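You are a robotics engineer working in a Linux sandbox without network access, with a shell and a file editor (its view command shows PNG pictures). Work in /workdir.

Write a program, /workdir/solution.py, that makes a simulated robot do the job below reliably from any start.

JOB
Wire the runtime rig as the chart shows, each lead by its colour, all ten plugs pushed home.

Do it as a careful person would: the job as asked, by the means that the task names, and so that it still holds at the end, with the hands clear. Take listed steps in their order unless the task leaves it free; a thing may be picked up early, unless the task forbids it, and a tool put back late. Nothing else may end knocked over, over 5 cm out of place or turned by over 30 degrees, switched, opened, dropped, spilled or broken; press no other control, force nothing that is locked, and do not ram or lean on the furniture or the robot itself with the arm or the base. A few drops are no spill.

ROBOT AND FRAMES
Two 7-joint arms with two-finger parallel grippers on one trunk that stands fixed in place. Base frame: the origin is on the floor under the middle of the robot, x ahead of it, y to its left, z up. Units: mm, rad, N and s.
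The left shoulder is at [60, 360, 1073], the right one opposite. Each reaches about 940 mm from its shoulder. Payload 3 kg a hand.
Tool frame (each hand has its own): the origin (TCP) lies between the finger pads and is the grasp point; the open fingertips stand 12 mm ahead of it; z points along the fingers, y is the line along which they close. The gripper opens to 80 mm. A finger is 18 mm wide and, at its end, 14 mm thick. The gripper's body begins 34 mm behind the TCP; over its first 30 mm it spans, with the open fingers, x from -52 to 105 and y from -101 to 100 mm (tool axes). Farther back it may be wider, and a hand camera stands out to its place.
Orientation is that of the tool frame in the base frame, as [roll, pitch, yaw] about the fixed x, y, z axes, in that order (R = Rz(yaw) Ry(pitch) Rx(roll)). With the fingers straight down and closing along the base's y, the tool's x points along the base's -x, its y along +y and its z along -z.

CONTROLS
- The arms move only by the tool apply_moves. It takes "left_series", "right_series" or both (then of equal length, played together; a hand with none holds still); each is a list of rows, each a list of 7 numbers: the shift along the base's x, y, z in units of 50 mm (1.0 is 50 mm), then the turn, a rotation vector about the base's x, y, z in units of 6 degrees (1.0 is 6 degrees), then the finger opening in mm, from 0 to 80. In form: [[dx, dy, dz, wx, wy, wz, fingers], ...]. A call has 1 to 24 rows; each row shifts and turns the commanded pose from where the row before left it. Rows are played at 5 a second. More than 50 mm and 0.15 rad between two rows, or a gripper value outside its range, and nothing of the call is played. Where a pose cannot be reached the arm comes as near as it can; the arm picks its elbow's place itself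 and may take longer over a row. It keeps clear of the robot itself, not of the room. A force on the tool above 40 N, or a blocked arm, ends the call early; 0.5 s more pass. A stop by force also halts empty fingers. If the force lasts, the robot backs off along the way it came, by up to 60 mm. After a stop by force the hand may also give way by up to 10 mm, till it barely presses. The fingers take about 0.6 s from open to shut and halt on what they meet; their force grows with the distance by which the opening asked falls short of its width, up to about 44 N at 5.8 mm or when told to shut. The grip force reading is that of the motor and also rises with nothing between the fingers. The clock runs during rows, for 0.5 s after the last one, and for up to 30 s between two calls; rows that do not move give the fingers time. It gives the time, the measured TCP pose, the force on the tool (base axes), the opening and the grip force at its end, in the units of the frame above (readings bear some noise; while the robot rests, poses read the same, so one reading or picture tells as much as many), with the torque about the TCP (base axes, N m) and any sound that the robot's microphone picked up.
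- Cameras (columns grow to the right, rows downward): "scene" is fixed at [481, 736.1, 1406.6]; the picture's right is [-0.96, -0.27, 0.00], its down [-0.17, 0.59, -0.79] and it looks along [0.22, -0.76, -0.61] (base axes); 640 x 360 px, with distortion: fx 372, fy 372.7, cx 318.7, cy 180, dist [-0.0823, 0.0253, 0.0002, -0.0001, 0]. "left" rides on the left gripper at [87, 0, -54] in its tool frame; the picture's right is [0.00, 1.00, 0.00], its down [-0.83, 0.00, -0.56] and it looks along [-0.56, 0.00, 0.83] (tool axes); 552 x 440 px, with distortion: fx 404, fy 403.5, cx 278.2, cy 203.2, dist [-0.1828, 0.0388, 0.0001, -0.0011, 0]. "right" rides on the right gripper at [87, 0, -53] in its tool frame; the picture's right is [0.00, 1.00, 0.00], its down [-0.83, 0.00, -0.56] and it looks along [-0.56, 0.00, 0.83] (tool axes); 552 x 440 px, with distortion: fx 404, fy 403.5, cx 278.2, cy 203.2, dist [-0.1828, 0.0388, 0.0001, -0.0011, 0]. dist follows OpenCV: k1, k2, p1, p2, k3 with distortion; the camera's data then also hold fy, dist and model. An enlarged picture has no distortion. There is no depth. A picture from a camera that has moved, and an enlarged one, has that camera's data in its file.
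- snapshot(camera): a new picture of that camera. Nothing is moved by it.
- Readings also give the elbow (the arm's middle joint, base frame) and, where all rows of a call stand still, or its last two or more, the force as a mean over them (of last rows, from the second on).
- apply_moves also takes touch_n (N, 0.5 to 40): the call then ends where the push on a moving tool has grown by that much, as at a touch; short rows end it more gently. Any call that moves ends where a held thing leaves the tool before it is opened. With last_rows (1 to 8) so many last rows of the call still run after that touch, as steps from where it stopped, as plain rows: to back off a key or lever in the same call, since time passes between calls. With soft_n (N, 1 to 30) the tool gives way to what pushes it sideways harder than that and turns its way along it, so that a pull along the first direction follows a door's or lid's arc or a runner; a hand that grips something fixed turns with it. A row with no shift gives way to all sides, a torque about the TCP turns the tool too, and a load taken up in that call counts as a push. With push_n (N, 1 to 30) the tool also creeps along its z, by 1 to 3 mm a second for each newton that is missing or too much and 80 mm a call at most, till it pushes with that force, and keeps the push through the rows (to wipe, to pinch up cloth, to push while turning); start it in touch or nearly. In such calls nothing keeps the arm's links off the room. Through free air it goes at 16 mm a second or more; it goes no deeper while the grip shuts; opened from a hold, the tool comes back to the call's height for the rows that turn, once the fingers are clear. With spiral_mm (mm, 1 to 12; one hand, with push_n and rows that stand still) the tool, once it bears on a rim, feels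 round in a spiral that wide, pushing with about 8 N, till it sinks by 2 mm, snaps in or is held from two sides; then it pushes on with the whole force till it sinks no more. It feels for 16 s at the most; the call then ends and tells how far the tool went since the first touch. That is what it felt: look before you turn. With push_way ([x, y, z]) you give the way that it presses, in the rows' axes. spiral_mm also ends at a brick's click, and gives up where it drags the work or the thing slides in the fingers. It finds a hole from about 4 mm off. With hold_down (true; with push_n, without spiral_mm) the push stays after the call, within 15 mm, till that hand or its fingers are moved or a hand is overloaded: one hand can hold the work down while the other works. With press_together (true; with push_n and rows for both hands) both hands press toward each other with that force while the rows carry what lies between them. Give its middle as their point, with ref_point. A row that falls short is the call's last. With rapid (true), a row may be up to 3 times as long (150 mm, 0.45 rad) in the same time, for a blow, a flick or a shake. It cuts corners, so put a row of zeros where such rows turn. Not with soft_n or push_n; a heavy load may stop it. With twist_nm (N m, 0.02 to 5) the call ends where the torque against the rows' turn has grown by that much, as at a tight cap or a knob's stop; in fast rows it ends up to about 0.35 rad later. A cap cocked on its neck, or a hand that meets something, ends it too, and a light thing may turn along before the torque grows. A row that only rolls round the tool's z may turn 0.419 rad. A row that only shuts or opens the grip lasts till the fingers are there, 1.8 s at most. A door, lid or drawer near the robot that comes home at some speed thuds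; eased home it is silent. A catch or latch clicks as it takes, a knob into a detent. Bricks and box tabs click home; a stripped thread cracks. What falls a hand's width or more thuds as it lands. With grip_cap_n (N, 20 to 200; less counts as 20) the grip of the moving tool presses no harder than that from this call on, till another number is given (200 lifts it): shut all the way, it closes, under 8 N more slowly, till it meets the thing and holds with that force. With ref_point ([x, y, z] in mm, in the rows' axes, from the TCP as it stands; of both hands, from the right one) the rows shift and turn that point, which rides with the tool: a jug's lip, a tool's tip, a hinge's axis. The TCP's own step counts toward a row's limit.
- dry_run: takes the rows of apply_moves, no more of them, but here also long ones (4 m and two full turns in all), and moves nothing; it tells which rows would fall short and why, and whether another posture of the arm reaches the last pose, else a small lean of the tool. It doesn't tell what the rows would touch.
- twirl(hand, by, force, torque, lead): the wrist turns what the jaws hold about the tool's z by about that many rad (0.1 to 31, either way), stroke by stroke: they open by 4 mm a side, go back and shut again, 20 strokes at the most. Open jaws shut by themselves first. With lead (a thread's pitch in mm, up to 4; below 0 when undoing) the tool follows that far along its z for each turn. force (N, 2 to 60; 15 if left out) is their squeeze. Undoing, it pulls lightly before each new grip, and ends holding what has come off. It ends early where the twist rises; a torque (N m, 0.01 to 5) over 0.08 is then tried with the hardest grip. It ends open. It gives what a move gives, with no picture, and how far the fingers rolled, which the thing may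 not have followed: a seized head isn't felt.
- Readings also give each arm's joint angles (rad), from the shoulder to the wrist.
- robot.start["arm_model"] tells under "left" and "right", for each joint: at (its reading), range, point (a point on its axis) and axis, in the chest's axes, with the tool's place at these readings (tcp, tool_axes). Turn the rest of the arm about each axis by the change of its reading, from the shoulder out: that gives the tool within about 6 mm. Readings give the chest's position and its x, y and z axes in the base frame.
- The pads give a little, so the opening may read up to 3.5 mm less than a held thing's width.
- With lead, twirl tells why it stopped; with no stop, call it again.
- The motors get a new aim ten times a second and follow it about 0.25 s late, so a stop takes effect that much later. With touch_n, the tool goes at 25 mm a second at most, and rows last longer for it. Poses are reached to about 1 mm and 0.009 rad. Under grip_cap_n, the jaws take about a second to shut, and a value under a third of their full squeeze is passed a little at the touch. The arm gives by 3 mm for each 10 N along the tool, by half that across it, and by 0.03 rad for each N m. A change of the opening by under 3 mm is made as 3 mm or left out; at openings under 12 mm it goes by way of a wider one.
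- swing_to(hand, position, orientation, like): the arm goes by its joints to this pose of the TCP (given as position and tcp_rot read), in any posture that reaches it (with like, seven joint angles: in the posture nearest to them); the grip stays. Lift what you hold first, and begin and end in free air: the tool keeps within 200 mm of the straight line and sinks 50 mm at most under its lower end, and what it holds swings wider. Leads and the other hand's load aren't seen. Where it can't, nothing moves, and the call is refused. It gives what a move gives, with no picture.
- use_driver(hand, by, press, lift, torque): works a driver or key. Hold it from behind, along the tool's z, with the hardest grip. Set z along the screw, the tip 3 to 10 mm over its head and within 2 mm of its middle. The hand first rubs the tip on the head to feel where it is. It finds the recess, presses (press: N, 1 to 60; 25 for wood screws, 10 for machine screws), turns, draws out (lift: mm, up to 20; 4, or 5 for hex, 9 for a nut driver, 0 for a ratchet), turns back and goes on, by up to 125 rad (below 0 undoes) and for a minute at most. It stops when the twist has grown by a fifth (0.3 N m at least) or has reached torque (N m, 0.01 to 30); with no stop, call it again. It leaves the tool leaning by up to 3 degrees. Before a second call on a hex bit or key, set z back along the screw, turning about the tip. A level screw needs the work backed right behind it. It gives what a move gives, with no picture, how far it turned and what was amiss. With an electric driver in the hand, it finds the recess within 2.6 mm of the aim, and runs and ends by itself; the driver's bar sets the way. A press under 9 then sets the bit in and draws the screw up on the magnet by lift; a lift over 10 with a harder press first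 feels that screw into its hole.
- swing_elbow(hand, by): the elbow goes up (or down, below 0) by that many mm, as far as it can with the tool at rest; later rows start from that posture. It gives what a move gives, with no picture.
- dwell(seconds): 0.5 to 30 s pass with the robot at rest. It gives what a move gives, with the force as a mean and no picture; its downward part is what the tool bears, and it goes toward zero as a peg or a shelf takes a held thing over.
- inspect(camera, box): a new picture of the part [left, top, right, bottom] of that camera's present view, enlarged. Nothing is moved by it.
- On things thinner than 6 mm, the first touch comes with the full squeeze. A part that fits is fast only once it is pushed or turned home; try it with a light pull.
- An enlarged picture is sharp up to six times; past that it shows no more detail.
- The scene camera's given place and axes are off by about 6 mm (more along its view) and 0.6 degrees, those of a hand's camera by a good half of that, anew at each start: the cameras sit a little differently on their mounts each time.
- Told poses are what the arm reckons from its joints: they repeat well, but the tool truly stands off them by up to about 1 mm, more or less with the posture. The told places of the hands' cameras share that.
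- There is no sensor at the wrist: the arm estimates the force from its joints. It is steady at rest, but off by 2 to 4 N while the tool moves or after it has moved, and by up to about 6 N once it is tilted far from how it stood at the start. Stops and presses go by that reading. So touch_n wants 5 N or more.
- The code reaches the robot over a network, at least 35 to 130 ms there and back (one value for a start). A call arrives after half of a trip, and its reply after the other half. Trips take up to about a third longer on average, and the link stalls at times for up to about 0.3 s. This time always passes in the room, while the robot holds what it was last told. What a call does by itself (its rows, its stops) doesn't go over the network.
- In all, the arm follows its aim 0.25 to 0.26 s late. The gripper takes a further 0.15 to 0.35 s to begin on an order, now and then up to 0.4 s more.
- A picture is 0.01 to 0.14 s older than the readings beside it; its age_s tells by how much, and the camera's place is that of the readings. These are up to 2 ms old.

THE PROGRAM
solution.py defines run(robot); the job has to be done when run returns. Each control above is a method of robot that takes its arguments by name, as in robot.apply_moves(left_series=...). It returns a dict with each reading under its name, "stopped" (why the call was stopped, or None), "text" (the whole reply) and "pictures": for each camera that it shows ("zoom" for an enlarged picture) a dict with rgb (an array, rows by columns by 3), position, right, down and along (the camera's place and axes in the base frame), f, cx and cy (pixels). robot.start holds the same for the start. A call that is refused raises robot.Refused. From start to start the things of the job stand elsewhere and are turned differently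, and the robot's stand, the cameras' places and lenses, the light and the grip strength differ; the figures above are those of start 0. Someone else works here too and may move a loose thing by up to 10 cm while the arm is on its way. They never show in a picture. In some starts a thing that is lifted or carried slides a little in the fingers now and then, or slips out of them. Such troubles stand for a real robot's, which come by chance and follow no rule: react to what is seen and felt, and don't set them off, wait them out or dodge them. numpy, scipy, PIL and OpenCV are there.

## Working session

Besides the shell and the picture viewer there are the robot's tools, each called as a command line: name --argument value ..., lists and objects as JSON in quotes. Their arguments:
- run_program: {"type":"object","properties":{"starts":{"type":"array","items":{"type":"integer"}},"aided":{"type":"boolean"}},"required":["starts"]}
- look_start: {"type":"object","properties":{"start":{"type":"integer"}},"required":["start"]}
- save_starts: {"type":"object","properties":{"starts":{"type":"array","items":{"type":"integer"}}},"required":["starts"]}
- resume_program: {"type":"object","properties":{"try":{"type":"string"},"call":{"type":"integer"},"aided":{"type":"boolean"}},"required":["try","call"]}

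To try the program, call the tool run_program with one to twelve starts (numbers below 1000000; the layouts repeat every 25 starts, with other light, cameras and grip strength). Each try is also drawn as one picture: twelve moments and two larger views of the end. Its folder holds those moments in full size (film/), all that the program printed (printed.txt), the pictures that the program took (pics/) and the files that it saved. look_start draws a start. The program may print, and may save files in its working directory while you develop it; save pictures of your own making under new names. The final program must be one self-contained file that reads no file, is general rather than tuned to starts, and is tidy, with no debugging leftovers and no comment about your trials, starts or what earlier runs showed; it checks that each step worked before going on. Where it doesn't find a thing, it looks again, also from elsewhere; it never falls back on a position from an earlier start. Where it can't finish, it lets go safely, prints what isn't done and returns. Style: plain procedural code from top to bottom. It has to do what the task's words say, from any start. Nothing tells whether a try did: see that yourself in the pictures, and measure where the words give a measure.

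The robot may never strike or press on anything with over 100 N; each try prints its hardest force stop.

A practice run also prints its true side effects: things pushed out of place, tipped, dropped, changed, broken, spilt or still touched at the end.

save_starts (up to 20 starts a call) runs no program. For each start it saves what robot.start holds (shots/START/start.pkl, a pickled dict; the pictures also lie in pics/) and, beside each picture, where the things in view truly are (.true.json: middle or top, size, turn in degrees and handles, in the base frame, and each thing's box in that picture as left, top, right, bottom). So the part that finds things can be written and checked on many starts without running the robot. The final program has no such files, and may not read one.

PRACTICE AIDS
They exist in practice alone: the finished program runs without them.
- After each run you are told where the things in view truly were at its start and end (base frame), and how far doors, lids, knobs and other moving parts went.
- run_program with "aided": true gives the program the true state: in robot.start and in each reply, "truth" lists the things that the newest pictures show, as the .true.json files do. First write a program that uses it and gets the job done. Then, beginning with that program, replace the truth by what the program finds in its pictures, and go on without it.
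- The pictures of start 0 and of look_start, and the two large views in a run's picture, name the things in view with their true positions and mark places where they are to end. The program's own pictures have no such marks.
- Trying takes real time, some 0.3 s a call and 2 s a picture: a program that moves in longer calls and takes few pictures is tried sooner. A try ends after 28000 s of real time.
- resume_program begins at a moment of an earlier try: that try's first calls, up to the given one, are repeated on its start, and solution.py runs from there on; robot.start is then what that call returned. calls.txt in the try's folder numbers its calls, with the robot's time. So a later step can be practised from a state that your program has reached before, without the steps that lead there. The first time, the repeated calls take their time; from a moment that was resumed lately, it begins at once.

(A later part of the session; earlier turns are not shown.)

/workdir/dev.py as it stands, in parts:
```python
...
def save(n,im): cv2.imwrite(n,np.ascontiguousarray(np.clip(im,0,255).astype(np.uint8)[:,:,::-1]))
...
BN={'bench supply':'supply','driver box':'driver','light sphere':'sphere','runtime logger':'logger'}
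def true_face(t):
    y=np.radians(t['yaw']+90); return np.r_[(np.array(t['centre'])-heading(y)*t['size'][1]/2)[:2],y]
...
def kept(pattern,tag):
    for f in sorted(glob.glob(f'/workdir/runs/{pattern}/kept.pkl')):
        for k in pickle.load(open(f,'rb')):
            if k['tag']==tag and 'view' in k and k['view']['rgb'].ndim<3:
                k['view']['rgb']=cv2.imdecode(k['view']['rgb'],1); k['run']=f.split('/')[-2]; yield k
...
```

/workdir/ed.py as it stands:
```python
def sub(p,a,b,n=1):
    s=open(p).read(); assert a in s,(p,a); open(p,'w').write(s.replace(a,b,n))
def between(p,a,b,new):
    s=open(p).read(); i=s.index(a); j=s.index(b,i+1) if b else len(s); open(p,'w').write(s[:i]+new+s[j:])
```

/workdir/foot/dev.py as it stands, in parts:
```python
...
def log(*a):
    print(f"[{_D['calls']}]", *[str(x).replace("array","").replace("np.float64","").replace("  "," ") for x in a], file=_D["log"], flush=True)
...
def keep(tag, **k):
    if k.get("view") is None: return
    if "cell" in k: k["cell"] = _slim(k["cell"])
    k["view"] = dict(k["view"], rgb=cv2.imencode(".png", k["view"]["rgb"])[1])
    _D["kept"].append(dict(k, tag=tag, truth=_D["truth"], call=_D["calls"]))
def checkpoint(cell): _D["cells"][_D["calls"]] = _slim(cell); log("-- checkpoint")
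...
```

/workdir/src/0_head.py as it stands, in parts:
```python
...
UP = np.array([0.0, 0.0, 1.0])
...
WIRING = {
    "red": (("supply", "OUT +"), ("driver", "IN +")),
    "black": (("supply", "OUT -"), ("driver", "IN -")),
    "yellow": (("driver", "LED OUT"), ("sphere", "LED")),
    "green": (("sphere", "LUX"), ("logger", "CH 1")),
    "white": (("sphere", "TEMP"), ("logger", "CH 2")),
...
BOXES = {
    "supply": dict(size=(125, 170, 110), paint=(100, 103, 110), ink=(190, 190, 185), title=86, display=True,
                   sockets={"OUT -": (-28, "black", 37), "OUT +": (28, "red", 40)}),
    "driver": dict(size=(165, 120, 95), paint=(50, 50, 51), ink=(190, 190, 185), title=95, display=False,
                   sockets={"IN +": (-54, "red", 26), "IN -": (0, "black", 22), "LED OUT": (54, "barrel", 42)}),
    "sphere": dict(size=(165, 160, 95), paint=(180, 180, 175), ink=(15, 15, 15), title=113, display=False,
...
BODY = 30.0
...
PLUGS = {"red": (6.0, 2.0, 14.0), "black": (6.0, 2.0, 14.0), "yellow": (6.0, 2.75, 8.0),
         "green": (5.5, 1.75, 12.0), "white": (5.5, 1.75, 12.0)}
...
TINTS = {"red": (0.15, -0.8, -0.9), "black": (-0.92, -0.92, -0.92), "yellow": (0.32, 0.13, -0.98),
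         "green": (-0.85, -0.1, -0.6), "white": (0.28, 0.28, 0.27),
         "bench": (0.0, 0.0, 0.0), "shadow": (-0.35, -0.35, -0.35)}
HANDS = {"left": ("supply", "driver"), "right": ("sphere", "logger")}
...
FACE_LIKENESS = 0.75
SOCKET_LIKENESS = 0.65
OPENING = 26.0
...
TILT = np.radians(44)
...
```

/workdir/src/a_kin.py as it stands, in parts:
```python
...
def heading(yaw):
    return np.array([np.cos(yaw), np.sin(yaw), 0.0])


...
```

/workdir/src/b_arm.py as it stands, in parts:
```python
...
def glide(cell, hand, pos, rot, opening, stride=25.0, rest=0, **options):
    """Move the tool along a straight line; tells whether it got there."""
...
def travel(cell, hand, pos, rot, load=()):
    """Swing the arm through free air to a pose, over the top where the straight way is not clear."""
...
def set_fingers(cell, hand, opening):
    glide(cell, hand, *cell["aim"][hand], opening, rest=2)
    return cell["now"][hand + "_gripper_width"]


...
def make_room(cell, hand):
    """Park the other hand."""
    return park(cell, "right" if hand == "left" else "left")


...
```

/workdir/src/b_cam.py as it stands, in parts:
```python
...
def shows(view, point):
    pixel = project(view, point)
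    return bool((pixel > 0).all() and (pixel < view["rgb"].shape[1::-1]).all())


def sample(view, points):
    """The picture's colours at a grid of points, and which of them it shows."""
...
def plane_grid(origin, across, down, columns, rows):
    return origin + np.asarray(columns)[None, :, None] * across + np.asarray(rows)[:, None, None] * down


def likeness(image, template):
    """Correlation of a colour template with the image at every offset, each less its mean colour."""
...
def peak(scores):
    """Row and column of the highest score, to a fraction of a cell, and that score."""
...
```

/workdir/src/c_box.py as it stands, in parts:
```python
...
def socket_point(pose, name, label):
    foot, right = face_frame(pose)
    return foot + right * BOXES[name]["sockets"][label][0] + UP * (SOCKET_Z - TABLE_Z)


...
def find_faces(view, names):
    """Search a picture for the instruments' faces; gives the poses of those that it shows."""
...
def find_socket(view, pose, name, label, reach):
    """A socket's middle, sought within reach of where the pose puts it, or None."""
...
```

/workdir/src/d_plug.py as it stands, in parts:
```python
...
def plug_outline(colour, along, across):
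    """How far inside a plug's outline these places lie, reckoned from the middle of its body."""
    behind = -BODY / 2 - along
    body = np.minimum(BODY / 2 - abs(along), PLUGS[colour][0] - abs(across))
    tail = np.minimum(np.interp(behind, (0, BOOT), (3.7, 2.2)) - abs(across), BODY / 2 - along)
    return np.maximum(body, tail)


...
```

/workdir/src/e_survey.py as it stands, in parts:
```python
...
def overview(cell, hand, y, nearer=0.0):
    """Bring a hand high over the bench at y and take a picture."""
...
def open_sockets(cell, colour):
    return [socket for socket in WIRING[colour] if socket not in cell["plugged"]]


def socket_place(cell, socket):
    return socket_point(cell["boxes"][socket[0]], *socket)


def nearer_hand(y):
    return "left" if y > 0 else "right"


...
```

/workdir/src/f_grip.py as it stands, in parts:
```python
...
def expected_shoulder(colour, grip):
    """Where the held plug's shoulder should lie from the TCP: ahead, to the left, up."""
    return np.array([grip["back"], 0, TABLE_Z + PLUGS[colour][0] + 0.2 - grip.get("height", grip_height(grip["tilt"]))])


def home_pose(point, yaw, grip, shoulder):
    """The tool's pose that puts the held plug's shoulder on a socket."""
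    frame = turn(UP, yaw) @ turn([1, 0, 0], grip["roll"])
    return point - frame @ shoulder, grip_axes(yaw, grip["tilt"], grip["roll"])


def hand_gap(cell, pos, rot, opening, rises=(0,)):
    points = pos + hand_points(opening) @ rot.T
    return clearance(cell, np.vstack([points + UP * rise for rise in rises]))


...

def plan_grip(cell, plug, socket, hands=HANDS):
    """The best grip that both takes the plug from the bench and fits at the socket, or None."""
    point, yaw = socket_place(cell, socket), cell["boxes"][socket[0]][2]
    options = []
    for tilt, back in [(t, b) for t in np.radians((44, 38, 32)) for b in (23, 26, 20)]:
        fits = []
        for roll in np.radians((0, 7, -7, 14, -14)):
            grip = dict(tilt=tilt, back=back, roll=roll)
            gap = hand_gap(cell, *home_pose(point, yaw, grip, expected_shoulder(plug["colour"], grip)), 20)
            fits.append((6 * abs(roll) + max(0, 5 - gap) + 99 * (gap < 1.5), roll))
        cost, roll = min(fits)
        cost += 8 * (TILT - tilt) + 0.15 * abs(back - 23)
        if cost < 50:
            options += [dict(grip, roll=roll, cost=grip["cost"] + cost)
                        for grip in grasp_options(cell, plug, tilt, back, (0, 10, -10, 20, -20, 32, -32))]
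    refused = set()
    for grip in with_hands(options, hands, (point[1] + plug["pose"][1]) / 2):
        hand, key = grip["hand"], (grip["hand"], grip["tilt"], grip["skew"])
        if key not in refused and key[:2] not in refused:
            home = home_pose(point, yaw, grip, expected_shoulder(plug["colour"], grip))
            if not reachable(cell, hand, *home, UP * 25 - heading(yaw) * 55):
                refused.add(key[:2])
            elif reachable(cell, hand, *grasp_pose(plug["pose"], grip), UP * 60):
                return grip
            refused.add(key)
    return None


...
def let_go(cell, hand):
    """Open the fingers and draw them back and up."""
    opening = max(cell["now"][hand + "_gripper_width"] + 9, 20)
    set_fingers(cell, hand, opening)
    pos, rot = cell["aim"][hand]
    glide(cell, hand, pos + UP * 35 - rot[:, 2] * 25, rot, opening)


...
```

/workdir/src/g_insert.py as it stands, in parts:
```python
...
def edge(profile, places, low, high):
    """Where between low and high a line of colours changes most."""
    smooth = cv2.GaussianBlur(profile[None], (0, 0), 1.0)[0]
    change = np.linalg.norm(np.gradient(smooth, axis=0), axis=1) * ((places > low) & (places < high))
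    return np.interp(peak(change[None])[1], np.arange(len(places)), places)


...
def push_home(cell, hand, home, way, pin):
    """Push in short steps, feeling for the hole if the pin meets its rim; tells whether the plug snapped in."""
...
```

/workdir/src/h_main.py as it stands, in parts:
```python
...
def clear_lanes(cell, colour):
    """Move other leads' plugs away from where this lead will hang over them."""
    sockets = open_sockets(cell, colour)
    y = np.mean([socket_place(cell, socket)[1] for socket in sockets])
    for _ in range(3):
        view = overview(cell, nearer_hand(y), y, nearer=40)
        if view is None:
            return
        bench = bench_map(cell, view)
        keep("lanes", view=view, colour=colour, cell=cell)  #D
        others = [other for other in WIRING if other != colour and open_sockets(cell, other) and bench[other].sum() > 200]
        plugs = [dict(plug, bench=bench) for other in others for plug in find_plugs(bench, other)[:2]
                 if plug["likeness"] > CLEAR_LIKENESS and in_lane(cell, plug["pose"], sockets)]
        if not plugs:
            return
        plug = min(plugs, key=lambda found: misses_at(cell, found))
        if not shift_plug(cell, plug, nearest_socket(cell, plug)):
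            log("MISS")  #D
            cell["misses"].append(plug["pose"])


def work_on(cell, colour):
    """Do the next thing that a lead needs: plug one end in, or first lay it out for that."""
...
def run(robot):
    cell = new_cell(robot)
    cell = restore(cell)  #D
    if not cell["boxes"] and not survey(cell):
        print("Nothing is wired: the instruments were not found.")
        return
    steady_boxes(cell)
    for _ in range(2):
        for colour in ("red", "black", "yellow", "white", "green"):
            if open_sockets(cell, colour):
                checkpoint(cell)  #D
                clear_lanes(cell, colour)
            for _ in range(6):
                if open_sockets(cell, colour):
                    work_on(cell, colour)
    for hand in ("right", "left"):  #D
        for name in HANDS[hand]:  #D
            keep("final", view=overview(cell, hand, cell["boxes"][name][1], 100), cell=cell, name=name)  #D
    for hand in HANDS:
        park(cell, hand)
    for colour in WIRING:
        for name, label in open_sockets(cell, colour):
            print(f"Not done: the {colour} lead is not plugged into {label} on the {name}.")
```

View /workdir/tmp/a.png

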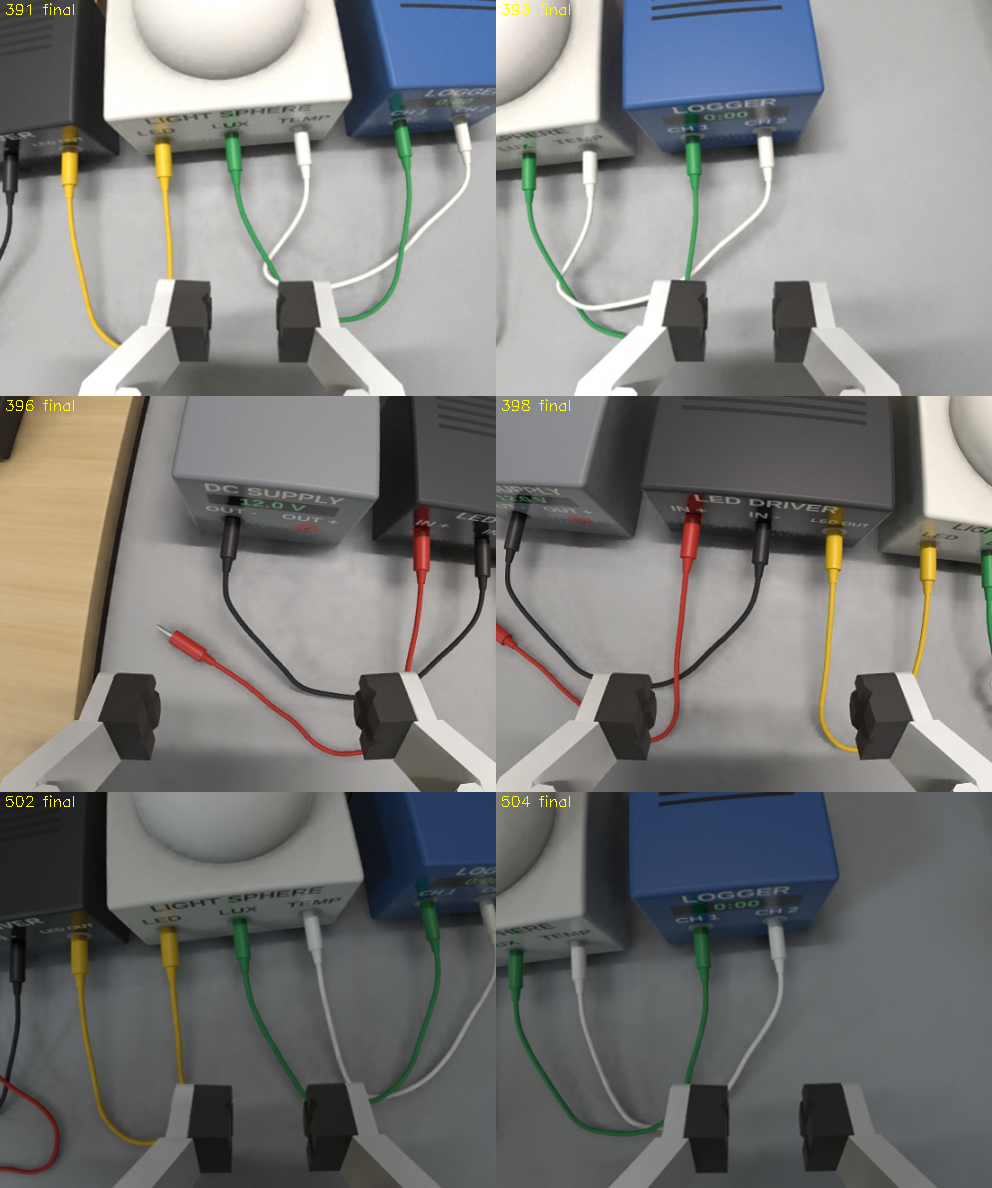

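```bash
cd /workdir; cat >> src/g_insert.py <<'EOF'
def stands_out(cell, view, socket):
    """How far a plug stands out of its socket, by the rear end of its body; None if it is not there."""
    colour, yaw, step = cell["plugged"][socket], cell["boxes"][socket[0]][2], 0.25
    middle = socket_place(cell, socket) - heading(yaw) * BODY / 2
    inside = plug_outline(colour, *np.meshgrid(np.arange(-28, -3, step), np.arange(-9, 9, step)))
    template = 100 * np.exp(np.clip(inside + 0.5, 0, 1)[..., None] * TINTS[colour]).astype(np.float32)
    grid = plane_grid(middle, heading(yaw), heading(yaw + np.pi / 2), np.arange(-46, 7, step), np.arange(-15, 15, step))
    _, column, score = peak(likeness(sample(view, grid)[0], template))
    log("seated", socket, round(score, 2), round(18 - column * step, 1))  #D
    return 18 - column * step if score > SEATED_LIKENESS else None


EOF
sed -i 's/^SOCKET_LIKENESS = 0.65/SOCKET_LIKENESS = 0.65\nSEATED_LIKENESS = 0.55/' src/0_head.py
cat > t9.py <<'EOF'
from dev import *
import sys,dev
out=[]
dev.log=lambda *a: out.append(f"{a[1][1]} {a[2]} {a[3]}")
for k in kept(sys.argv[1],'final'):
    del out[:]; c=k['cell']
    for s in c['plugged']:
        if s[0]==k['name']: stands_out(c,k['view'],s)
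    for l in BOXES[k['name']]['sockets']:
        if (k['name'],l) not in c['plugged']:
            c2=dict(c,plugged={(k['name'],l):[n for n in WIRING if (k['name'],l) in WIRING[n]][0]}); out.append('EMPTY'); stands_out(c2,k['view'],(k['name'],l))
    T=[true_face(t) for t in k['truth'] if BN.get(t['name'])==k['name']]
    print(k['run'][4:],k['name'],out,[(c['boxes'][k['name']]-t)*[1,1,57] for t in T])
EOF
python3 t9.py '013*'
```

```text
start0 sphere ['LED 0.78 -3.5', 'TEMP 0.93 -4.3', 'LUX 0.87 0.7'] [array([-3.18, -1.27,  0.26])]
start0 logger ['CH 2 0.92 -1.3', 'CH 1 0.81 2.9'] [array([-0.87, -0.63,  0.08])]
start0 supply ['OUT - 0.94 0.9', 'EMPTY', 'OUT + 0.21 -10.0'] [array([ 1.35, -0.18,  0.06])]
start0 driver ['IN + 0.88 0.1', 'IN - 0.93 0.6', 'LED OUT 0.83 0.5'] [array([0.19, 0.24, 0.06])]
start12 sphere ['LED 0.74 2.7', 'TEMP 0.89 0.9', 'LUX 0.87 6.2'] [array([ 0.88, -1.19,  0.01])]
start12 logger ['CH 2 0.88 0.5', 'CH 1 0.78 6.6'] [array([ 0.9 , -1.17, -0.15])]
start12 supply ['OUT - 0.88 2.9', 'EMPTY', 'OUT + 0.31 11.8'] [array([ 0.27, -0.38,  0.66])]
start12 driver ['IN + 0.84 3.7', 'IN - 0.88 2.2', 'LED OUT 0.74 1.0'] [array([ 0.07, -0.52,  0.21])]
start5 logger ['CH 2 0.91 -2.1', 'CH 1 0.81 4.0'] [array([-0.54,  1.23, -0.92])]
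start5 supply ['OUT + 0.22 -0.9', 'EMPTY', 'OUT - 0.4 -10.0'] []
start5 driver ['IN + 0.16 12.6', 'IN - 0.46 -10.0', 'EMPTY', 'LED OUT 0.23 18.0'] [array([  75.05, -114.78,   26.23])]
```

```bash
cd /workdir; cat > t10.py <<'EOF'
from dev import *
import sys
ims=[]
for k in kept(sys.argv[1],'final'):
    c=k['cell']
    for s in c['plugged']:
        if s[0]==k['name']:
            yaw=c['boxes'][s[0]][2]; g=plane_grid(socket_place(c,s),heading(yaw-np.pi/2),heading(yaw),np.arange(-12,12,.2),np.arange(5,-55,-.2))
            im=sample(k['view'],g)[0]; im[[25,175],:15]=(255,0,255); ims.append(im)
save('tmp/a.png',np.hstack(ims[:10]))
EOF
python3 t10.py 013_start12
```

```text
(no output)
```

View /workdir/tmp/a.png

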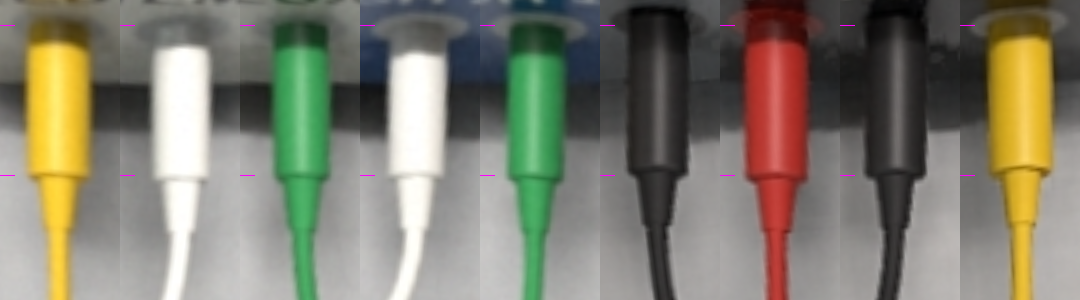

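```bash
cd /workdir; python3 - <<'EOF'
from ed import *
between('src/g_insert.py','def stands_out',None,'''def stands_out(cell, view, socket):
    """How far a plug stands out of its socket, by the rear end of its body; None if it is not there."""
    colour, yaw, step = cell["plugged"][socket], cell["boxes"][socket[0]][2], 0.25
    along, across = np.arange(-60, -10, step), np.arange(-15, 15, step)
    patch = sample(view, plane_grid(socket_place(cell, socket), heading(yaw), heading(yaw + np.pi / 2), along, across))[0]
    inside = plug_outline(colour, *np.meshgrid(np.arange(-26, -5, step), np.arange(-9, 9, step)))
    template = np.exp(np.clip(inside + 0.5, 0, 1)[..., None] * TINTS[colour]).astype(np.float32)
    row, _, score = peak(likeness(patch, template))
    flanks = abs(abs(across + 6 - row * step) - PLUGS[colour][0] + 1.1) < 0.6
    gap = -BODY - edge(patch[flanks].mean(axis=0), along, -BODY - 16, -BODY + 6)
    log("seated", socket, round(score, 2), round(gap, 1))  #D
    return gap if score > SEATED_LIKENESS else None


''')
EOF
python3 t9.py '013*'
```

```text
start0 sphere ['LED 0.78 -5.3', 'TEMP 0.93 -4.4', 'LUX 0.87 -3.5'] [array([-3.18, -1.27,  0.26])]
start0 logger ['CH 2 0.93 -1.7', 'CH 1 0.82 0.3'] [array([-0.87, -0.63,  0.08])]
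start0 supply ['OUT - 0.95 0.5', 'EMPTY', 'OUT + 0.2 11.7'] [array([ 1.35, -0.18,  0.06])]
start0 driver ['IN + 0.89 -0.5', 'IN - 0.94 0.2', 'LED OUT 0.84 -1.5'] [array([0.19, 0.24, 0.06])]
start12 sphere ['LED 0.75 -0.1', 'TEMP 0.91 0.6', 'LUX 0.87 1.3'] [array([ 0.88, -1.19,  0.01])]
start12 logger ['CH 2 0.9 -0.1', 'CH 1 0.78 1.4'] [array([ 0.9 , -1.17, -0.15])]
start12 supply ['OUT - 0.9 0.2', 'EMPTY', 'OUT + 0.34 -5.7'] [array([ 0.27, -0.38,  0.66])]
start12 driver ['IN + 0.84 1.5', 'IN - 0.9 0.8', 'LED OUT 0.75 0.3'] [array([ 0.07, -0.52,  0.21])]
start5 logger ['CH 2 0.93 -2.4', 'CH 1 0.81 -0.4'] [array([-0.54,  1.23, -0.92])]
start5 supply ['OUT + 0.21 -0.6', 'EMPTY', 'OUT - 0.39 4.7'] []
start5 driver ['IN + 0.17 8.3', 'IN - 0.46 10.2', 'EMPTY', 'LED OUT 0.33 13.8'] [array([  75.05, -114.78,   26.23])]
```

```bash
cd /workdir; python3 - <<'EOF'
from ed import *
sub('src/0_head.py','SEATED_LIKENESS = 0.55','SEATED_LIKENESS = 0.6')
between('src/f_grip.py','def plan_grip','        cost += 8 * (TILT','''def best_roll(cell, colour, socket, tilt, back):
    """The hand's roll about the plug that keeps it off its neighbours at a socket: (cost, roll)."""
    point, yaw = socket_place(cell, socket), cell["boxes"][socket[0]][2]
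    fits = []
    for roll in np.radians((0, 7, -7, 14, -14)):
        grip = dict(tilt=tilt, back=back, roll=roll)
        gap = hand_gap(cell, *home_pose(point, yaw, grip, expected_shoulder(colour, grip)), 20)
        fits.append((6 * abs(roll) + max(0, 5 - gap) + 99 * (gap < 1.5), roll))
    return min(fits)


def plan_grip(cell, plug, socket, hands=HANDS):
    """The best grip that both takes the plug from the bench and fits at the socket, or None."""
    point, yaw = socket_place(cell, socket), cell["boxes"][socket[0]][2]
    options = []
    for tilt, back in [(t, b) for t in np.radians((44, 38, 32)) for b in (23, 26, 20)]:
        cost, roll = best_roll(cell, plug["colour"], socket, tilt, back)
''')
open('src/g_insert.py','a').write('''def press_again(cell, socket, gap):
    """Take a plug that stands out of its socket and push it home once more."""
    colour, yaw, point = cell["plugged"].pop(socket), cell["boxes"][socket[0]][2], socket_place(cell, socket)
    hand, grip = nearer_hand(point[1]), dict(tilt=TILT, back=24, roll=best_roll(cell, colour, socket, TILT, 24)[1])
    cell["plugged"][socket] = colour
    home, rot = home_pose(point, yaw, grip, expected_shoulder(colour, grip))
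    pos = home - heading(yaw) * gap
    log("PRESS AGAIN", socket, gap)  #D
    set_fingers(cell, hand, OPENING)
    if make_room(cell, hand) and travel(cell, hand, pos + UP * 35, rot):
        if glide(cell, hand, pos, rot, OPENING, stride=5, touch_n=12):
            set_fingers(cell, hand, 0)
            push_home(cell, hand, home, heading(yaw), PLUGS[colour][2])
        let_go(cell, hand)


def review(cell, name):
    """Look at an instrument's plugs and see to those that are not home; tells whether all of them were."""
    y = cell["boxes"][name][1]
    view = overview(cell, nearer_hand(y), y, nearer=100)
    if view is None:
        return False
    keep("final", view=view, cell=cell, name=name)  #D
    gaps = {socket: stands_out(cell, view, socket) for socket in cell["plugged"] if socket[0] == name}
    missing = [socket for socket, gap in gaps.items() if gap is None]
    loose = [socket for socket, gap in gaps.items() if gap is not None and gap > 3]
    view = overview(cell, nearer_hand(y), y) if missing else None
    if view is not None:
        log("MISSING", missing)  #D
        if len(missing) == len(gaps):
            cell["boxes"].update(find_faces(view, [name]))
        for socket in missing:
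            if find_socket(view, cell["boxes"][name], *socket, 9) is not None:
                del cell["plugged"][socket]
    for socket in loose:
        press_again(cell, socket, gaps[socket])
    return not missing and not loose


''')
between('src/h_main.py','    for _ in range(2):\n        for colour in','    for hand in HANDS:\n        park','''    for _ in range(3):
        for colour in ("red", "black", "yellow", "white", "green"):
            if open_sockets(cell, colour):
                checkpoint(cell)  #D
                clear_lanes(cell, colour)
            for _ in range(6):
                if open_sockets(cell, colour):
                    work_on(cell, colour)
        checkpoint(cell)  #D
        unsure = [name for name in reversed(BOXES) if not review(cell, name)]
        if not unsure and len(cell["plugged"]) == 2 * len(WIRING):
            break
''')
open('src/h_main.py','w').write(open('src/h_main.py').read()) if 0 else None
s=open('src/h_main.py').read().rstrip('\n')+'''
    for name in unsure:
        print(f"Not sure: a plug on the {name} did not look fully home.")
'''
open('src/h_main.py','w').write(s+'\n\n')
EOF
cat > t11.py <<'EOF'
from dev import *
n=m=e=f=0
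for k in kept('013_start[01]*','seek'):
    c=k['cell']
    for name in BOXES:
        for l in BOXES[name]['sockets']:
            P=socket_point(c['boxes'][name],name,l)
            if shows(k['view'],P) and abs(P[1]-k['view']['origin'][1])<90 and k['call']<330:
                r=find_socket(k['view'],c['boxes'][name],name,l,9) is not None
                if (name,l) in c['plugged']:
                    n+=1; m+=r
                    if r: print('false',k['run'],k['call'],l)
                else: e+=1; f+=r
print('plugged',n,'seen as empty',m,'| empty',e,'seen',f)
EOF
timeout 500 python3 t11.py | tail; ./build.sh foot/dev.py
```

```text
false 013_start12 312 OUT -
false 013_start12 314 OUT -
false 013_start12 316 OUT -
false 013_start12 320 OUT -
false 013_start12 325 OUT -
false 013_start12 327 OUT -
false 013_start12 329 OUT -
plugged 28 seen as empty 7 | empty 56 seen 56
1392 solution.py
```

run_program --starts '[5,7,100,103]' --aided true

```text
start 5: the program ran to its end; ended at 592 s after 405 calls; force stops 1, the hardest at 40 N; side effects: none; picture: runs/014_start5/film.png
truly, at the start (base frame, mm): black lead middle [546.0, 151.0, 743.0]; black plug middle [649.0, 163.0, 746.0], turned -102.0 degrees; black plug middle [636.0, 99.0, 746.0], turned -102.0 degrees; red lead middle [540.0, 340.0, 743.0]; red plug middle [644.0, 333.0, 746.0], turned -113.0 degrees; red plug middle [619.0, 272.0, 746.0], turned -113.0 degrees; yellow lead middle [522.0, 0.0, 743.0]; yellow plug middle [606.0, 56.0, 746.0], turned -75.0 degrees; yellow plug middle [622.0, -8.0, 746.0], turned -75.0 degrees; green lead middle [577.0, -222.0, 743.0]; green plug middle [678.0, -240.0, 746.0], turned -119.0 degrees; green plug middle [645.0, -298.0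, 746.0], turned -119.0 degrees; white lead middle [546.0, -131.0, 743.0]; white plug middle [632.0, -76.0, 746.0], turned -76.0 degrees; white plug middle [648.0, -140.0, 746.0], turned -76.0 degrees; runtime logger middle [800.0, -232.0, 795.0], turned -90.0 degrees
truly, at the end (base frame, mm): black lead middle [641.0, 210.0, 766.0]; black plug middle [723.0, 312.0, 782.0], turned -85.0 degrees; black plug middle [728.0, 115.0, 782.0], turned -90.0 degrees; red lead middle [633.0, 208.0, 762.0]; red plug middle [727.0, 257.0, 782.0], turned -85.0 degrees; red plug middle [729.0, 169.0, 782.0], turned -90.0 degrees; yellow lead middle [631.0, 24.0, 764.0]; yellow plug middle [725.0, 61.0, 782.0], turned -90.0 degrees; yellow plug middle [724.0, -13.0, 782.0], turned -90.0 degrees; green lead middle [638.0, -143.0, 764.0]; green plug middle [727.0, -67.0, 782.0], turned -90.0 degrees; green plug middle [728.0, -203.0, 782.0], turned -90.0 degrees; white lead middle [639.0, -178.0, 760.0]; white plug middle [727.0, -121.0, 782.0], turned -90.0 degrees; white plug middle [726.0, -259.0, 782.0], turned -91.0 degrees; runtime logger middle [800.0, -232.0, 795.0], turned -91.0 degrees

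start 7: the program ran to its end; ended at 1129 s after 694 calls; force stops 5, the hardest at 59 N; side effects: none; picture: runs/014_start7/film.png
truly, at the start (base frame, mm): black lead middle [581.0, 145.0, 744.0]; black plug middle [669.0, 200.0, 746.0], turned -77.0 degrees; black plug middle [684.0, 135.0, 746.0], turned -76.0 degrees; red lead middle [593.0, 332.0, 743.0]; red plug middle [697.0, 341.0, 746.0], turned -103.0 degrees; red plug middle [681.0, 277.0, 746.0], turned -103.0 degrees; yellow lead middle [570.0, 80.0, 744.0]; yellow plug middle [669.0, 60.0, 746.0], turned -120.0 degrees; yellow plug middle [635.0, 3.0, 746.0], turned -121.0 degrees; green lead middle [524.0, -246.0, 742.0]; green plug middle [602.0, -178.0, 746.0], turned -68.0 degrees; green plug middle [627.0, -240.0, 746.0], turned -68.0 degrees; white lead middle [607.0, -89.0, 743.0]; white plug middle [707.0, -66.0, 746.0], turned -96.0 degrees; white plug middle [700.0, -132.0, 746.0], turned -96.0 degrees
truly, at the end (base frame, mm): black lead middle [693.0, 229.0, 761.0]; black plug middle [780.0, 313.0, 782.0], turned -90.0 degrees; black plug middle [767.0, 143.0, 782.0], turned -101.0 degrees; red lead middle [683.0, 234.0, 762.0]; red plug middle [779.0, 257.0, 782.0], turned -91.0 degrees; red plug middle [778.0, 196.0, 782.0], turned -101.0 degrees; yellow lead middle [694.0, 104.0, 758.0]; yellow plug middle [755.0, 126.0, 747.0], turned -138.0 degrees; green lead middle [683.0, -129.0, 767.0]; green plug middle [770.0, -57.0, 782.0], turned -96.0 degrees; green plug middle [778.0, -204.0, 782.0], turned -90.0 degrees; white lead middle [709.0, -173.0, 783.0]; white plug middle [763.0, -111.0, 782.0], turned -97.0 degrees; white plug middle [778.0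, -260.0, 782.0], turned -90.0 degrees; runtime logger middle [851.0, -232.0, 795.0], turned -90.0 degrees; alcohol bottle cap middle [825.0, 665.0, 894.0], turned -80.0 degrees
Not done: the yellow lead is not plugged into LED OUT on the driver.
Not sure: a plug on the driver did not look fully home.

start 100: the program ran to its end; ended at 620 s after 416 calls; force stops 2, the hardest at 40 N; side effects: none; picture: runs/014_start100/film.png
truly, at the start (base frame, mm): black lead middle [557.0, 136.0, 744.0]; black plug middle [651.0, 181.0, 746.0], turned -81.0 degrees; black plug middle [658.0, 117.0, 746.0], turned -85.0 degrees; red lead middle [594.0, 327.0, 743.0]; red plug middle [697.0, 339.0, 746.0], turned -102.0 degrees; red plug middle [684.0, 274.0, 746.0], turned -102.0 degrees; yellow lead middle [613.0, 72.0, 743.0]; yellow plug middle [711.0, 52.0, 746.0], turned -120.0 degrees; yellow plug middle [678.0, -5.0, 746.0], turned -122.0 degrees; green lead middle [512.0, -197.0, 742.0]; green plug middle [614.0, -189.0, 746.0], turned -105.0 degrees; green plug middle [597.0, -253.0, 746.0], turned -105.0 degrees; white lead middle [591.0, -142.0, 743.0]; white plug middle [672.0, -93.0, 746.0], turned -67.0 degrees; white plug middle [698.0, -154.0, 746.0], turned -67.0 degrees; runtime logger middle [825.0, -241.0, 795.0], turned -98.0 degrees
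truly, at the end (base frame, mm): black lead middle [679.0, 206.0, 767.0]; black plug middle [750.0, 313.0, 782.0], turned -79.0 degrees; black plug middle [779.0, 122.0, 782.0], turned -90.0 degrees; red lead middle [674.0, 204.0, 765.0]; red plug middle [760.0, 258.0, 782.0], turned -79.0 degrees; red plug middle [779.0, 175.0, 782.0], turned -90.0 degrees; yellow lead middle [682.0, 30.0, 762.0]; yellow plug middle [775.0, 67.0, 782.0], turned -90.0 degrees; yellow plug middle [776.0, -9.0, 781.0], turned -90.0 degrees; green lead middle [686.0, -134.0, 767.0]; green plug middle [778.0, -63.0, 782.0], turned -90.0 degrees; green plug middle [778.0, -209.0, 782.0], turned -91.0 degrees; white lead middle [688.0, -181.0, 766.0]; white plug middle [778.0, -117.0, 782.0], turned -90.0 degrees; white plug middle [776.0, -265.0, 782.0], turned -91.0 degrees; runtime logger middle [851.0, -237.0, 795.0], turned -90.0 degrees

start 103: the program ran to its end; ended at 794 s after 563 calls; force stops 4, the hardest at 41 N; side effects: none; picture: runs/014_start103/film.png
truly, at the start (base frame, mm): black lead middle [475.0, 88.0, 743.0]; black plug middle [578.0, 105.0, 746.0], turned -99.0 degrees; black plug middle [567.0, 40.0, 746.0], turned -99.0 degrees; red lead middle [484.0, 208.0, 743.0]; red plug middle [588.0, 210.0, 746.0], turned -107.0 degrees; red plug middle [568.0, 147.0, 746.0], turned -107.0 degrees; yellow lead middle [456.0, -81.0, 744.0]; yellow plug middle [538.0, -22.0, 746.0], turned -71.0 degrees; yellow plug middle [555.0, -78.0, 747.0], turned -72.0 degrees; green lead middle [456.0, -277.0, 743.0]; green plug middle [558.0, -286.0, 746.0], turned -114.0 degrees; green plug middle [532.0, -346.0, 746.0], turned -113.0 degrees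; white lead middle [474.0, -138.0, 744.0]; white plug middle [573.0, -159.0, 746.0], turned -120.0 degrees; white plug middle [545.0, -211.0, 746.0], turned -119.0 degrees; bench supply middle [775.0, 183.0, 795.0], turned -90.0 degrees
truly, at the end (base frame, mm): black lead middle [594.0, 112.0, 768.0]; black plug middle [678.0, 211.0, 782.0], turned -89.0 degrees; black plug middle [679.0, 16.0, 782.0], turned -91.0 degrees; red lead middle [583.0, 111.0, 763.0]; red plug middle [678.0, 155.0, 782.0], turned -90.0 degrees; red plug middle [679.0, 69.0, 782.0], turned -90.0 degrees; yellow lead middle [582.0, -78.0, 763.0]; yellow plug middle [675.0, -39.0, 782.0], turned -89.0 degrees; yellow plug middle [676.0, -112.0, 781.0], turned -89.0 degrees; green lead middle [585.0, -239.0, 770.0]; green plug middle [677.0, -166.0, 782.0], turned -89.0 degrees; green plug middle [678.0, -306.0, 782.0], turned -89.0 degrees; white lead middle [600.0, -258.0, 774.0]; white plug middle [678.0, -220.0, 782.0], turned -90.0 degrees; white plug middle [677.0, -361.0, 782.0], turned -91.0 degrees; runtime logger middle [751.0, -333.0, 795.0], turned -90.0 degrees
```

```bash
cd /workdir; cat > lg.sh <<'EOF'
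#!/bin/bash
# lg.sh RUN : condensed log
grep -E "MISS|SHIFT|SWEEP|BACKED|NO SNAP|LOST|!!|not near|travel|PLUGGED|PRESS|BOX S|spiral|foreign [1-9]" runs/$1/log.txt | sed -E "s/'thickness': \([^)]*\), //; s/'//g" | cut -c1-${2:-170}
EOF
chmod +x lg.sh; ./lg.sh 014_start7
```

```text
[22] !! STOP apply_moves stopped in row 1 (right hand): the force on the tool passed its limit at 40 N (the readings are from after the stop); th
[25] BACKED sphere [771.9 -64.  -2.5] [([772. , -64.2, -2. ])]
[59] PLUGGED red (driver, IN +) 133.4
[88] PLUGGED red (supply, OUT +) 168.8
[121] PLUGGED black (driver, IN -) 209.6
[155] PLUGGED black (supply, OUT -) 247.9
[183]   spiral [-0.4 1.8 -3.2] 
[200] NO SNAP
[210]   spiral [-2.6 2.7 -5.6] 
[219] !! STOP apply_moves stopped in row 1 (right hand): the force on the tool passed its limit at 59 N (the readings are from after the stop); th
[219] NO SNAP
[244] NO SNAP
[249] MISS
[272]   spiral [-4.7 -2.  2.4] 
[279] PLUGGED yellow (sphere, LED) 440.4
[281] SHIFT yellow [[742.1, 83.3, -62.0, 87.2]] {tilt: 0.77, back: 36.0, skew: 0.96, opening: 68.13, cost: 17.39, hand: left, aim: [700.0, 82.0, 756.0]}
[286] not near [ 1.5 -0.1 22.1] [2.7, 0.1, 12.8] None
[288] MISS
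[290] SHIFT yellow [[752.2, 88.1, -55.8, 83.3]] {tilt: 0.77, back: 36.0, skew: 0.96, opening: 59.13, cost: 16.91, hand: left, aim: [700.0, 81.0, 756.0]}
[295] SWEEP [((1.9956901685357828), -4), ((2.976923298510674), -8), ((3.785546853115835), -12)]
[305] MISS
[307] SHIFT yellow [[746.6, 105.5, -59.5, 80.5]] {tilt: 0.77, back: 26.0, skew: 0.96, opening: 59.13, cost: 16.11, hand: left, aim: [699.0, 96.0, 756.0]}
[312] SWEEP [((4.497358241956771), -12), ((5.464143220410914), -16), ((6.297613799846782), -20)]
[322] MISS
[324] SHIFT yellow [[755.2, 123.5, -52.0, 72.1]] {tilt: 0.77, back: 36.0, skew: 0.7, opening: 37.27, cost: 15.6, hand: left, aim: [681.0, 117.0, 756.0]}
[327] MISS
[367] PLUGGED white (logger, CH 2) 576.4
[397] PLUGGED white (sphere, TEMP) 613.5
[432] PLUGGED green (sphere, LUX) 658.2
[437] SWEEP [((8.742548007496277), -28), ((8.89512374742485), -12), ((10.1190077140315), -16)]
[467] PLUGGED green (logger, CH 1) 700.8
[480] SHIFT yellow [[754.9, 123.1, -51.8, 64.5]] {tilt: 0.77, back: 36.0, skew: 0.7, opening: 37.27, cost: 16.48, hand: left, aim: [681.0, 116.0, 756.0]}
[483] MISS
[489] SHIFT yellow [[755.1, 124.2, -51.7, 64.6]] {tilt: 0.77, back: 26.0, skew: 0.7, opening: 52.27, cost: 10.36, hand: left, aim: [692.0, 115.0, 756.0]}
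[492] MISS
[502] SHIFT yellow [[754.8, 123.8, -51.7, 58.9]] {tilt: 0.77, back: 36.0, skew: 0.7, opening: 37.27, cost: 12.89, hand: left, aim: [680.0, 108.0, 756.0]}
[505] MISS
[518] MISS
[528] SHIFT yellow [[754.3, 124.5, -52.0, 55.4]] {tilt: 0.77, back: 26.0, skew: 0.7, opening: 52.27, cost: 9.66, hand: left, aim: [691.0, 115.0, 756.0]}
[531] MISS
[541] SHIFT yellow [[754.2, 125.0, -51.9, 48.3]] {tilt: 0.77, back: 26.0, skew: 0.7, opening: 52.27, cost: 9.67, hand: left, aim: [691.0, 116.0, 756.0]}
[544] MISS
[552] PRESS AGAIN (driver, IN +) 3.99114990234375
[566] !! STOP apply_moves stopped in row 1 (left hand): the force on the tool passed its limit at 58 N (the readings are from after the stop); the
[570] PRESS AGAIN (supply, OUT +) 3.115489959716797
[585] !! STOP apply_moves stopped in row 1 (left hand): the force on the tool passed its limit at 40 N (the readings are from after the stop); the
[599] SHIFT yellow [[754.5, 124.5, -51.5, 43.7]] {tilt: 0.77, back: 26.0, skew: 0.7, opening: 52.27, cost: 9.76, hand: left, aim: [691.0, 116.0, 756.0]}
[602] MISS
[612] SHIFT yellow [[754.8, 123.9, -51.6, 36.5]] {tilt: 0.77, back: 26.0, skew: 0.7, opening: 52.27, cost: 9.79, hand: left, aim: [691.0, 115.0, 756.0]}
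[615] MISS
[625] SHIFT yellow [[754.6, 124.4, -51.5, 30.8]] {tilt: 0.77, back: 26.0, skew: 0.7, opening: 52.27, cost: 9.71, hand: left, aim: [691.0, 115.0, 756.0]}
[628] MISS
[638] SHIFT yellow [[754.2, 125.3, -51.4, 23.1]] {tilt: 0.77, back: 26.0, skew: 0.7, opening: 52.27, cost: 9.7, hand: left, aim: [691.0, 115.0, 756.0]}
[641] MISS
[651] SHIFT yellow [[754.4, 124.8, -51.7, 18.4]] {tilt: 0.77, back: 26.0, skew: 0.7, opening: 52.27, cost: 9.67, hand: left, aim: [691.0, 115.0, 756.0]}
[654] MISS
[664] SHIFT yellow [[754.4, 124.5, -51.7, 11.5]] {tilt: 0.77, back: 26.0, skew: 0.7, opening: 52.27, cost: 9.69, hand: left, aim: [691.0, 115.0, 756.0]}
[667] MISS
[675] PRESS AGAIN (driver, IN +) 3.873842239379883
[689] !! STOP apply_moves stopped in row 1 (left hand): the force on the tool passed its limit at 57 N (the readings are from after the stop); the
```

```bash
cd /workdir; sed -n '1,/^\[25\]/p' runs/014_start7/log.txt | cut -c1-190; sed -n '/^\[155\] PLUG/,/^\[281\]/p' runs/014_start7/log.txt | sed -E "s/'thickness': \([^)]*\), //; s/'//g; s/False//g" | cut -c1-190
```

```text
[2] face supply 0.926941848854058 [ 0.1 0. -0.1]
[2] face driver 0.9127485652584281 [-0.1 -0.1 -0.2]
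[4] face sphere 0.8879143656861391 [-0.1 -0.2 -0.3]
[4] face logger 0.916017581803816 [ 0.2 -0.2 -0.5]
[14] calibrated 36 1.12 {'supply': ([790.4, 283.6,  0. ]), 'driver': ([790.4, 117.7, -0. ]), 'sphere': ([770.1, -63.7, -2.9]), 'logger': ([ 790.2, -232.5,  -0. ])}
[19]   back -2.1 F 3.8
[20]   back -1.7 F 10.0
[21]   back -0.9 F 18.4
[22] !! STOP apply_moves stopped in row 1 (right hand): the force on the tool passed its limit at 40 N (the readings are from after the stop); th
[22]   back 1.4 F 2.1
[25] BACKED sphere [771.9 -64.  -2.5] [([772. , -64.2, -2. ])]
[155] PLUGGED black (supply, OUT -) 247.9
[155] -- checkpoint
[157] -- checkpoint
[159] seek yellow 30 [[634.2, 43.2, -78.7, 90.4], [689.8, 69.9, -78.6, 83.4]] true [[689, 67, 747, -78, -4], [634, 40, 746, -79, 0]]
[159] plan yellow (sphere, LED) [[634.2, 43.2, -78.7, 90.4]] {tilt: 0.77, back: 23.0, skew: 0.0, opening: 24.5, cost: 0.48, roll: 0.0, hand: right}
[159] plan yellow (driver, LED OUT) [[689.8, 69.9, -78.6, 83.4]] {tilt: 0.77, back: 20.0, skew: 0.56, opening: 37.9, cost: 5.82, roll: 0.0, hand: left}
[163] close [[634.6, 42.6, -78.9, 93.2]] true [[689, 67, 747, -78, -4], [634, 40, 746, -79, 0]]
[163] replan {tilt: 0.77, back: 23.0, skew: 0.0, opening: 24.5, cost: 0.55, roll: 0.0, hand: right}
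[163] corridor 1
[166] down [ 0. -0.5 -0.3] [-0.9, 1.0, -1.0] 
[168] shut 11.1 [-0.9, 1.0, -0.8] 0.0
[170] foreign 0.0
[176] shoulder [22.6 -0.6 -9.9] [22.6 -0.6 -8.1] true [([25.1, -0.3, -9.6, 0.1, 0. ])]
[176] socket (sphere, LED) [773.3 -9.8 782. ] [771. -63.8 -2.5] [([772. , -64.2, -2. ])] force [-0.3, -0.1, 2.0]
[179]   push -1.5 F -0.8 [ 0.8 -0.7 -0.4] [-9.5 0.4 -0.1]  
[180]   push -0.5 F 2.6 [-2.6 1.  0.4] [-8.6 0.1 0. ]  
[181]   push 0.7 F 6.9 [-6.9 -0.9 1.3] [-7.3 0.2 0.2]  
[182]   push 1.5 F 7.6 [-7.7 -1.2 1.2] [-6.5 0.2 0.1]  
[183]   spiral [-0.4 1.8 -3.2] 
[184]   push 7.6 F 10.7 [-10.9 -4.1  7.3] [-0.4 1.9 -3.2]  
[185]   push 8.5 F 12.6 [-12.7 -2.1  5.3] [ 0.5 2.1 -3.6]  
[186]   push 9.9 F 13.7 [-13.8 -2.9  3.9] [ 2.  2.9 -3.5]  
[187]   push 11.3 F 13.3 [-13.4 -1.4  4. ] [ 3.4 3.5 -3.8]  
[188]   push 13.8 F 13.1 [-13.  1.9  1.4] [ 5.9 3.8 -3.6]  
[189]   push 14.7 F 15.2 [-15.1  3.7  3.7] [ 6.8 4. -4. ]  
[190]   push 17.4 F 12.0 [-11.9  3.4  1.6] [ 9.5 4.1 -3.6]  
[191]   push 18.2 F 15.2 [-15.1  2.4  2.5] [10.4 4.3 -3.8]  
[192]   push 20.9 F 14.6 [-14.5  2.9  2.7] [13.1 4.7 -3.9]  
[193]   push 21.7 F 17.9 [-17.9  0.4  1.8] [13.9 4.7 -3.8]  
[194]   push 21.8 F 23.5 [-23.6 -0.9  2.7] [14.  4.8 -3.8]  
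[195]   push 22.1 F 27.7 [-27.8 -1.5  3.1] [14.3 4.8 -3.9]  
[196]   push 23.2 F 30.1 [-30.2 -1.6  5.6] [15.4 4.8 -4.1]  
[197]   push 24.8 F 30.5 [-30.6 -2.2  5.2] [17.  4.6 -4.2]  
[198]   push 25.7 F 31.3 [-31.4 -2.2  3.6] [17.9 4.7 -4.5]  
[199]   push 27.7 F 33.4 [-33.6 -2.9  3.4] [19.9 4.4 -4.4]  
[200]   push 29.0 F 35.0 [-35.1 -2.1  4.5] [21.2 4.6 -4.7]  
[200] NO SNAP
[204] shoulder [13. -0.6 -9.9] [ 11.6 -0.4 -24.3] true [([14.7, 1.1, -7.4, 1.5, 7. ])]
[204] socket (sphere, LED) [781.6 -10.2 782. ] [777.8 -64.  -4. ] [([779.2, -64.4, -4. ])] force [1.1, 1.4, 0.3]
[207]   push -2.2 F 1.1 [-1.1 -0.6 -1. ] [-10.1  1.  -0.4]  
[208]   push -1.5 F 5.1 [-5.2 -1.7 0.8] [-9.4 1. -0.4]  
[209]   push -1.5 F 10.0 [-10.2 -2.5  1.3] [-9.4 1. -0.3]  
[210]   spiral [-2.6 2.7 -5.6] 
[211]   push 5.2 F 10.6 [-11.  -5.7  1.9] [-2.6 2.7 -5.6]  
[212]   push 5.2 F 13.9 [-14.4 -6.2  2.6] [-2.6 2.7 -5.6]  
[213]   push 5.2 F 20.4 [-20.9 -6.9  3.1] [-2.6 2.7 -5.6]  
[214]   push 5.8 F 21.1 [-21.6 -5.7  1.2] [-2.  2.3 -6.9]  
[215]   push 7.3 F 19.6 [-20.  -4.4 -1.3] [-0.5 2.5 -9. ]  
[216]   push 9.4 F 20.7 [-21. -4. -4.] [ 1.6  2.3 -10.3]  
[217]   push 10.4 F 23.6 [-23.9 -3.3 -3.5] [ 2.6  2.3 -10.8]  
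[218]   push 10.6 F 26.6 [-26.9 -2.8 -2.4] [ 2.8  2.3 -10.9]  
[219] !! STOP apply_moves stopped in row 1 (right hand): the force on the tool passed its limit at 59 N (the readings are from after the stop); th
[219]   push 9.5 F 0.9 [-0.8 1.2 1.9] [ 1.9 5.9 -7. ]  True
[219] NO SNAP
[223] shoulder [27.5 0.8 -9.9] [26.9 0.4 4.6] true [([ 13.5,  1.9, -12.2,  5.3, 45. ])]
[223] socket (sphere, LED) [788.2 -3.6 782. ] [781.5 -57.  -7. ] [([782.6, -56.3, -7. ])] force [1.1, -0.1, -0.7]
[226]   push -0.9 F 1.7 [-1.6 1.1 -1. ] [-8.9 1.3 -0.8]  
[227]   push 1.2 F 0.9 [-0.8 0.8 -0.9] [-6.7 1.4 0. ]  
[228]   push 2.7 F 1.3 [-1.2 0.5 1.1] [-5.2 1.4 -0.7]  
[229]   push 4.6 F 0.7 [-0.7 0.3 -0.1] [-3.4 1. -0.1]  
[230]   push 6.8 F 1.2 [-1.  1.5 -0.5] [-1.1 1.1 -0.8]  
[231]   push 9.2 F 0.5 [-0.5 -0.2 -1.4] [ 1.2 0.1 -0.2]  
[232]   push 11.3 F 2.1 [-2.1 0.1 -0.6] [ 3.3 0.2 -0.6]  
[233]   push 12.4 F 2.7 [-2.8 -0.9 -0.6] [ 4.4 -0.1 -0.7]  
[234]   push 15.2 F 2.5 [-2.5 -0.1 -1. ] [ 7.2 -0.4 -0.4]  
[235]   push 16.7 F 2.3 [-2.4 -0.5 -0.6] [ 8.8 0.3 -0.3]  
[236]   push 18.9 F 1.6 [-1.5 1. -0.3] [10.9 -0.1 -0.5]  
[237]   push 20.8 F 3.5 [-3.4 0.7 -1.2] [12.8 -0.7 -0.2]  
[238]   push 20.8 F 9.5 [-9.8 -1.5 -0.4] [12.8 -0.7 -0.2]  
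[239]   push 20.9 F 15.8 [-16.4 -3.8  1. ] [12.9 -0.6 -0.3]  
[240]   push 21.2 F 16.8 [-17.3 -2.8  0.7] [13.2 -0.4 -0.6]  
[241]   push 21.2 F 21.6 [-22.3 -4.3  2.1] [13.2 -0.4 -0.6]  
[242]   push 21.2 F 28.3 [-29.1 -5.  2.9] [13.2 -0.4 -0.6]  
[243]   push 21.2 F 32.2 [-32.9 -4.  3.5] [13.2 -0.4 -0.6]  
[244]   push 21.3 F 38.0 [-39.  -5.8  4.1] [13.3 -0.4 -0.6]  
[244] NO SNAP
[249] MISS
[249] -- checkpoint
[252] seek yellow 70 [[740.9, 84.6, -62.9, 85.1], [742.9, 3.1, -26.1, 76.4]] true [[739, 81, 752, -60, -25], [742, 3, 748, -27, 7]]
[252] plan yellow (sphere, LED) [[742.9, 3.1, -26.1, 76.4]] {tilt: 0.77, back: 23.0, skew: 0.17, opening: 27.86, cost: 2.75, roll: 0.0, hand: left}
[252] plan yellow (driver, LED OUT) [[740.9, 84.6, -62.9, 85.1]] None
[255] close [[739.3, 4.5, -26.6, 90.1]] true [[739, 81, 752, -60, -25], [742, 3, 748, -27, 7]]
[255] replan {tilt: 0.77, back: 23.0, skew: 0.17, opening: 27.86, cost: 2.74, roll: 0.0, hand: left}
[255] corridor 6
[258] down [-0.3 0.1 -0.2] [1.4, -2.0, 1.2] 
[260] shut 11.3 [1.5, -2.1, 1.3] 0.1
[262] foreign 0.0
[266] shoulder [ 23.9  1.4 -10. ] [24.  1.5 -2.3] true [([26.4, 0.4, -8.9, 0. , 4. ])]
[266] socket (sphere, LED) [790. -2. 782.] [783.4 -56.3 -7. ] [([782.6, -56.3, -7. ])] force [2.0, -0.7, 0.3]
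[269]   push -2.5 F 1.6 [-1.7 -0.5 0. ] [-10.4  1.6 -0.1]  
[270]   push -2.5 F 6.7 [-6.6 1.2 0.8] [-10.4  1.6 -0.1]  
[271]   push -2.5 F 13.8 [-13.4  3.8  1.7] [-10.4  1.5 -0.1]  
[272]   spiral [-4.7 -2.  2.4] 
[273]   push 3.7 F 11.5 [-11.4  1.7  0.5] [-4.6 -1.9 2.4]  
[274]   push 4.0 F 16.9 [-16.6  3.8  1.2] [-4.3 -1.8 2.4]  
[275]   push 4.7 F 22.0 [-21.4  6.1  2.3] [-3.6 -1.8 2. ]  
[276]   push 7.6 F 17.8 [-17.5  3.8  0.4] [-0.6 -1.8 1.5]  
[277]   push 9.2 F 19.0 [-18.6  4.2  0.8] [ 0.9 -2.3 1.1] True 
[279] PLUGGED yellow (sphere, LED) 440.4
[279] -- checkpoint
[281] seek yellow 85 [[742.1, 83.3, -62.0, 87.2]] true [[740, 81, 752, -59, -26], [775, -3, 783, -6, -3]]
```

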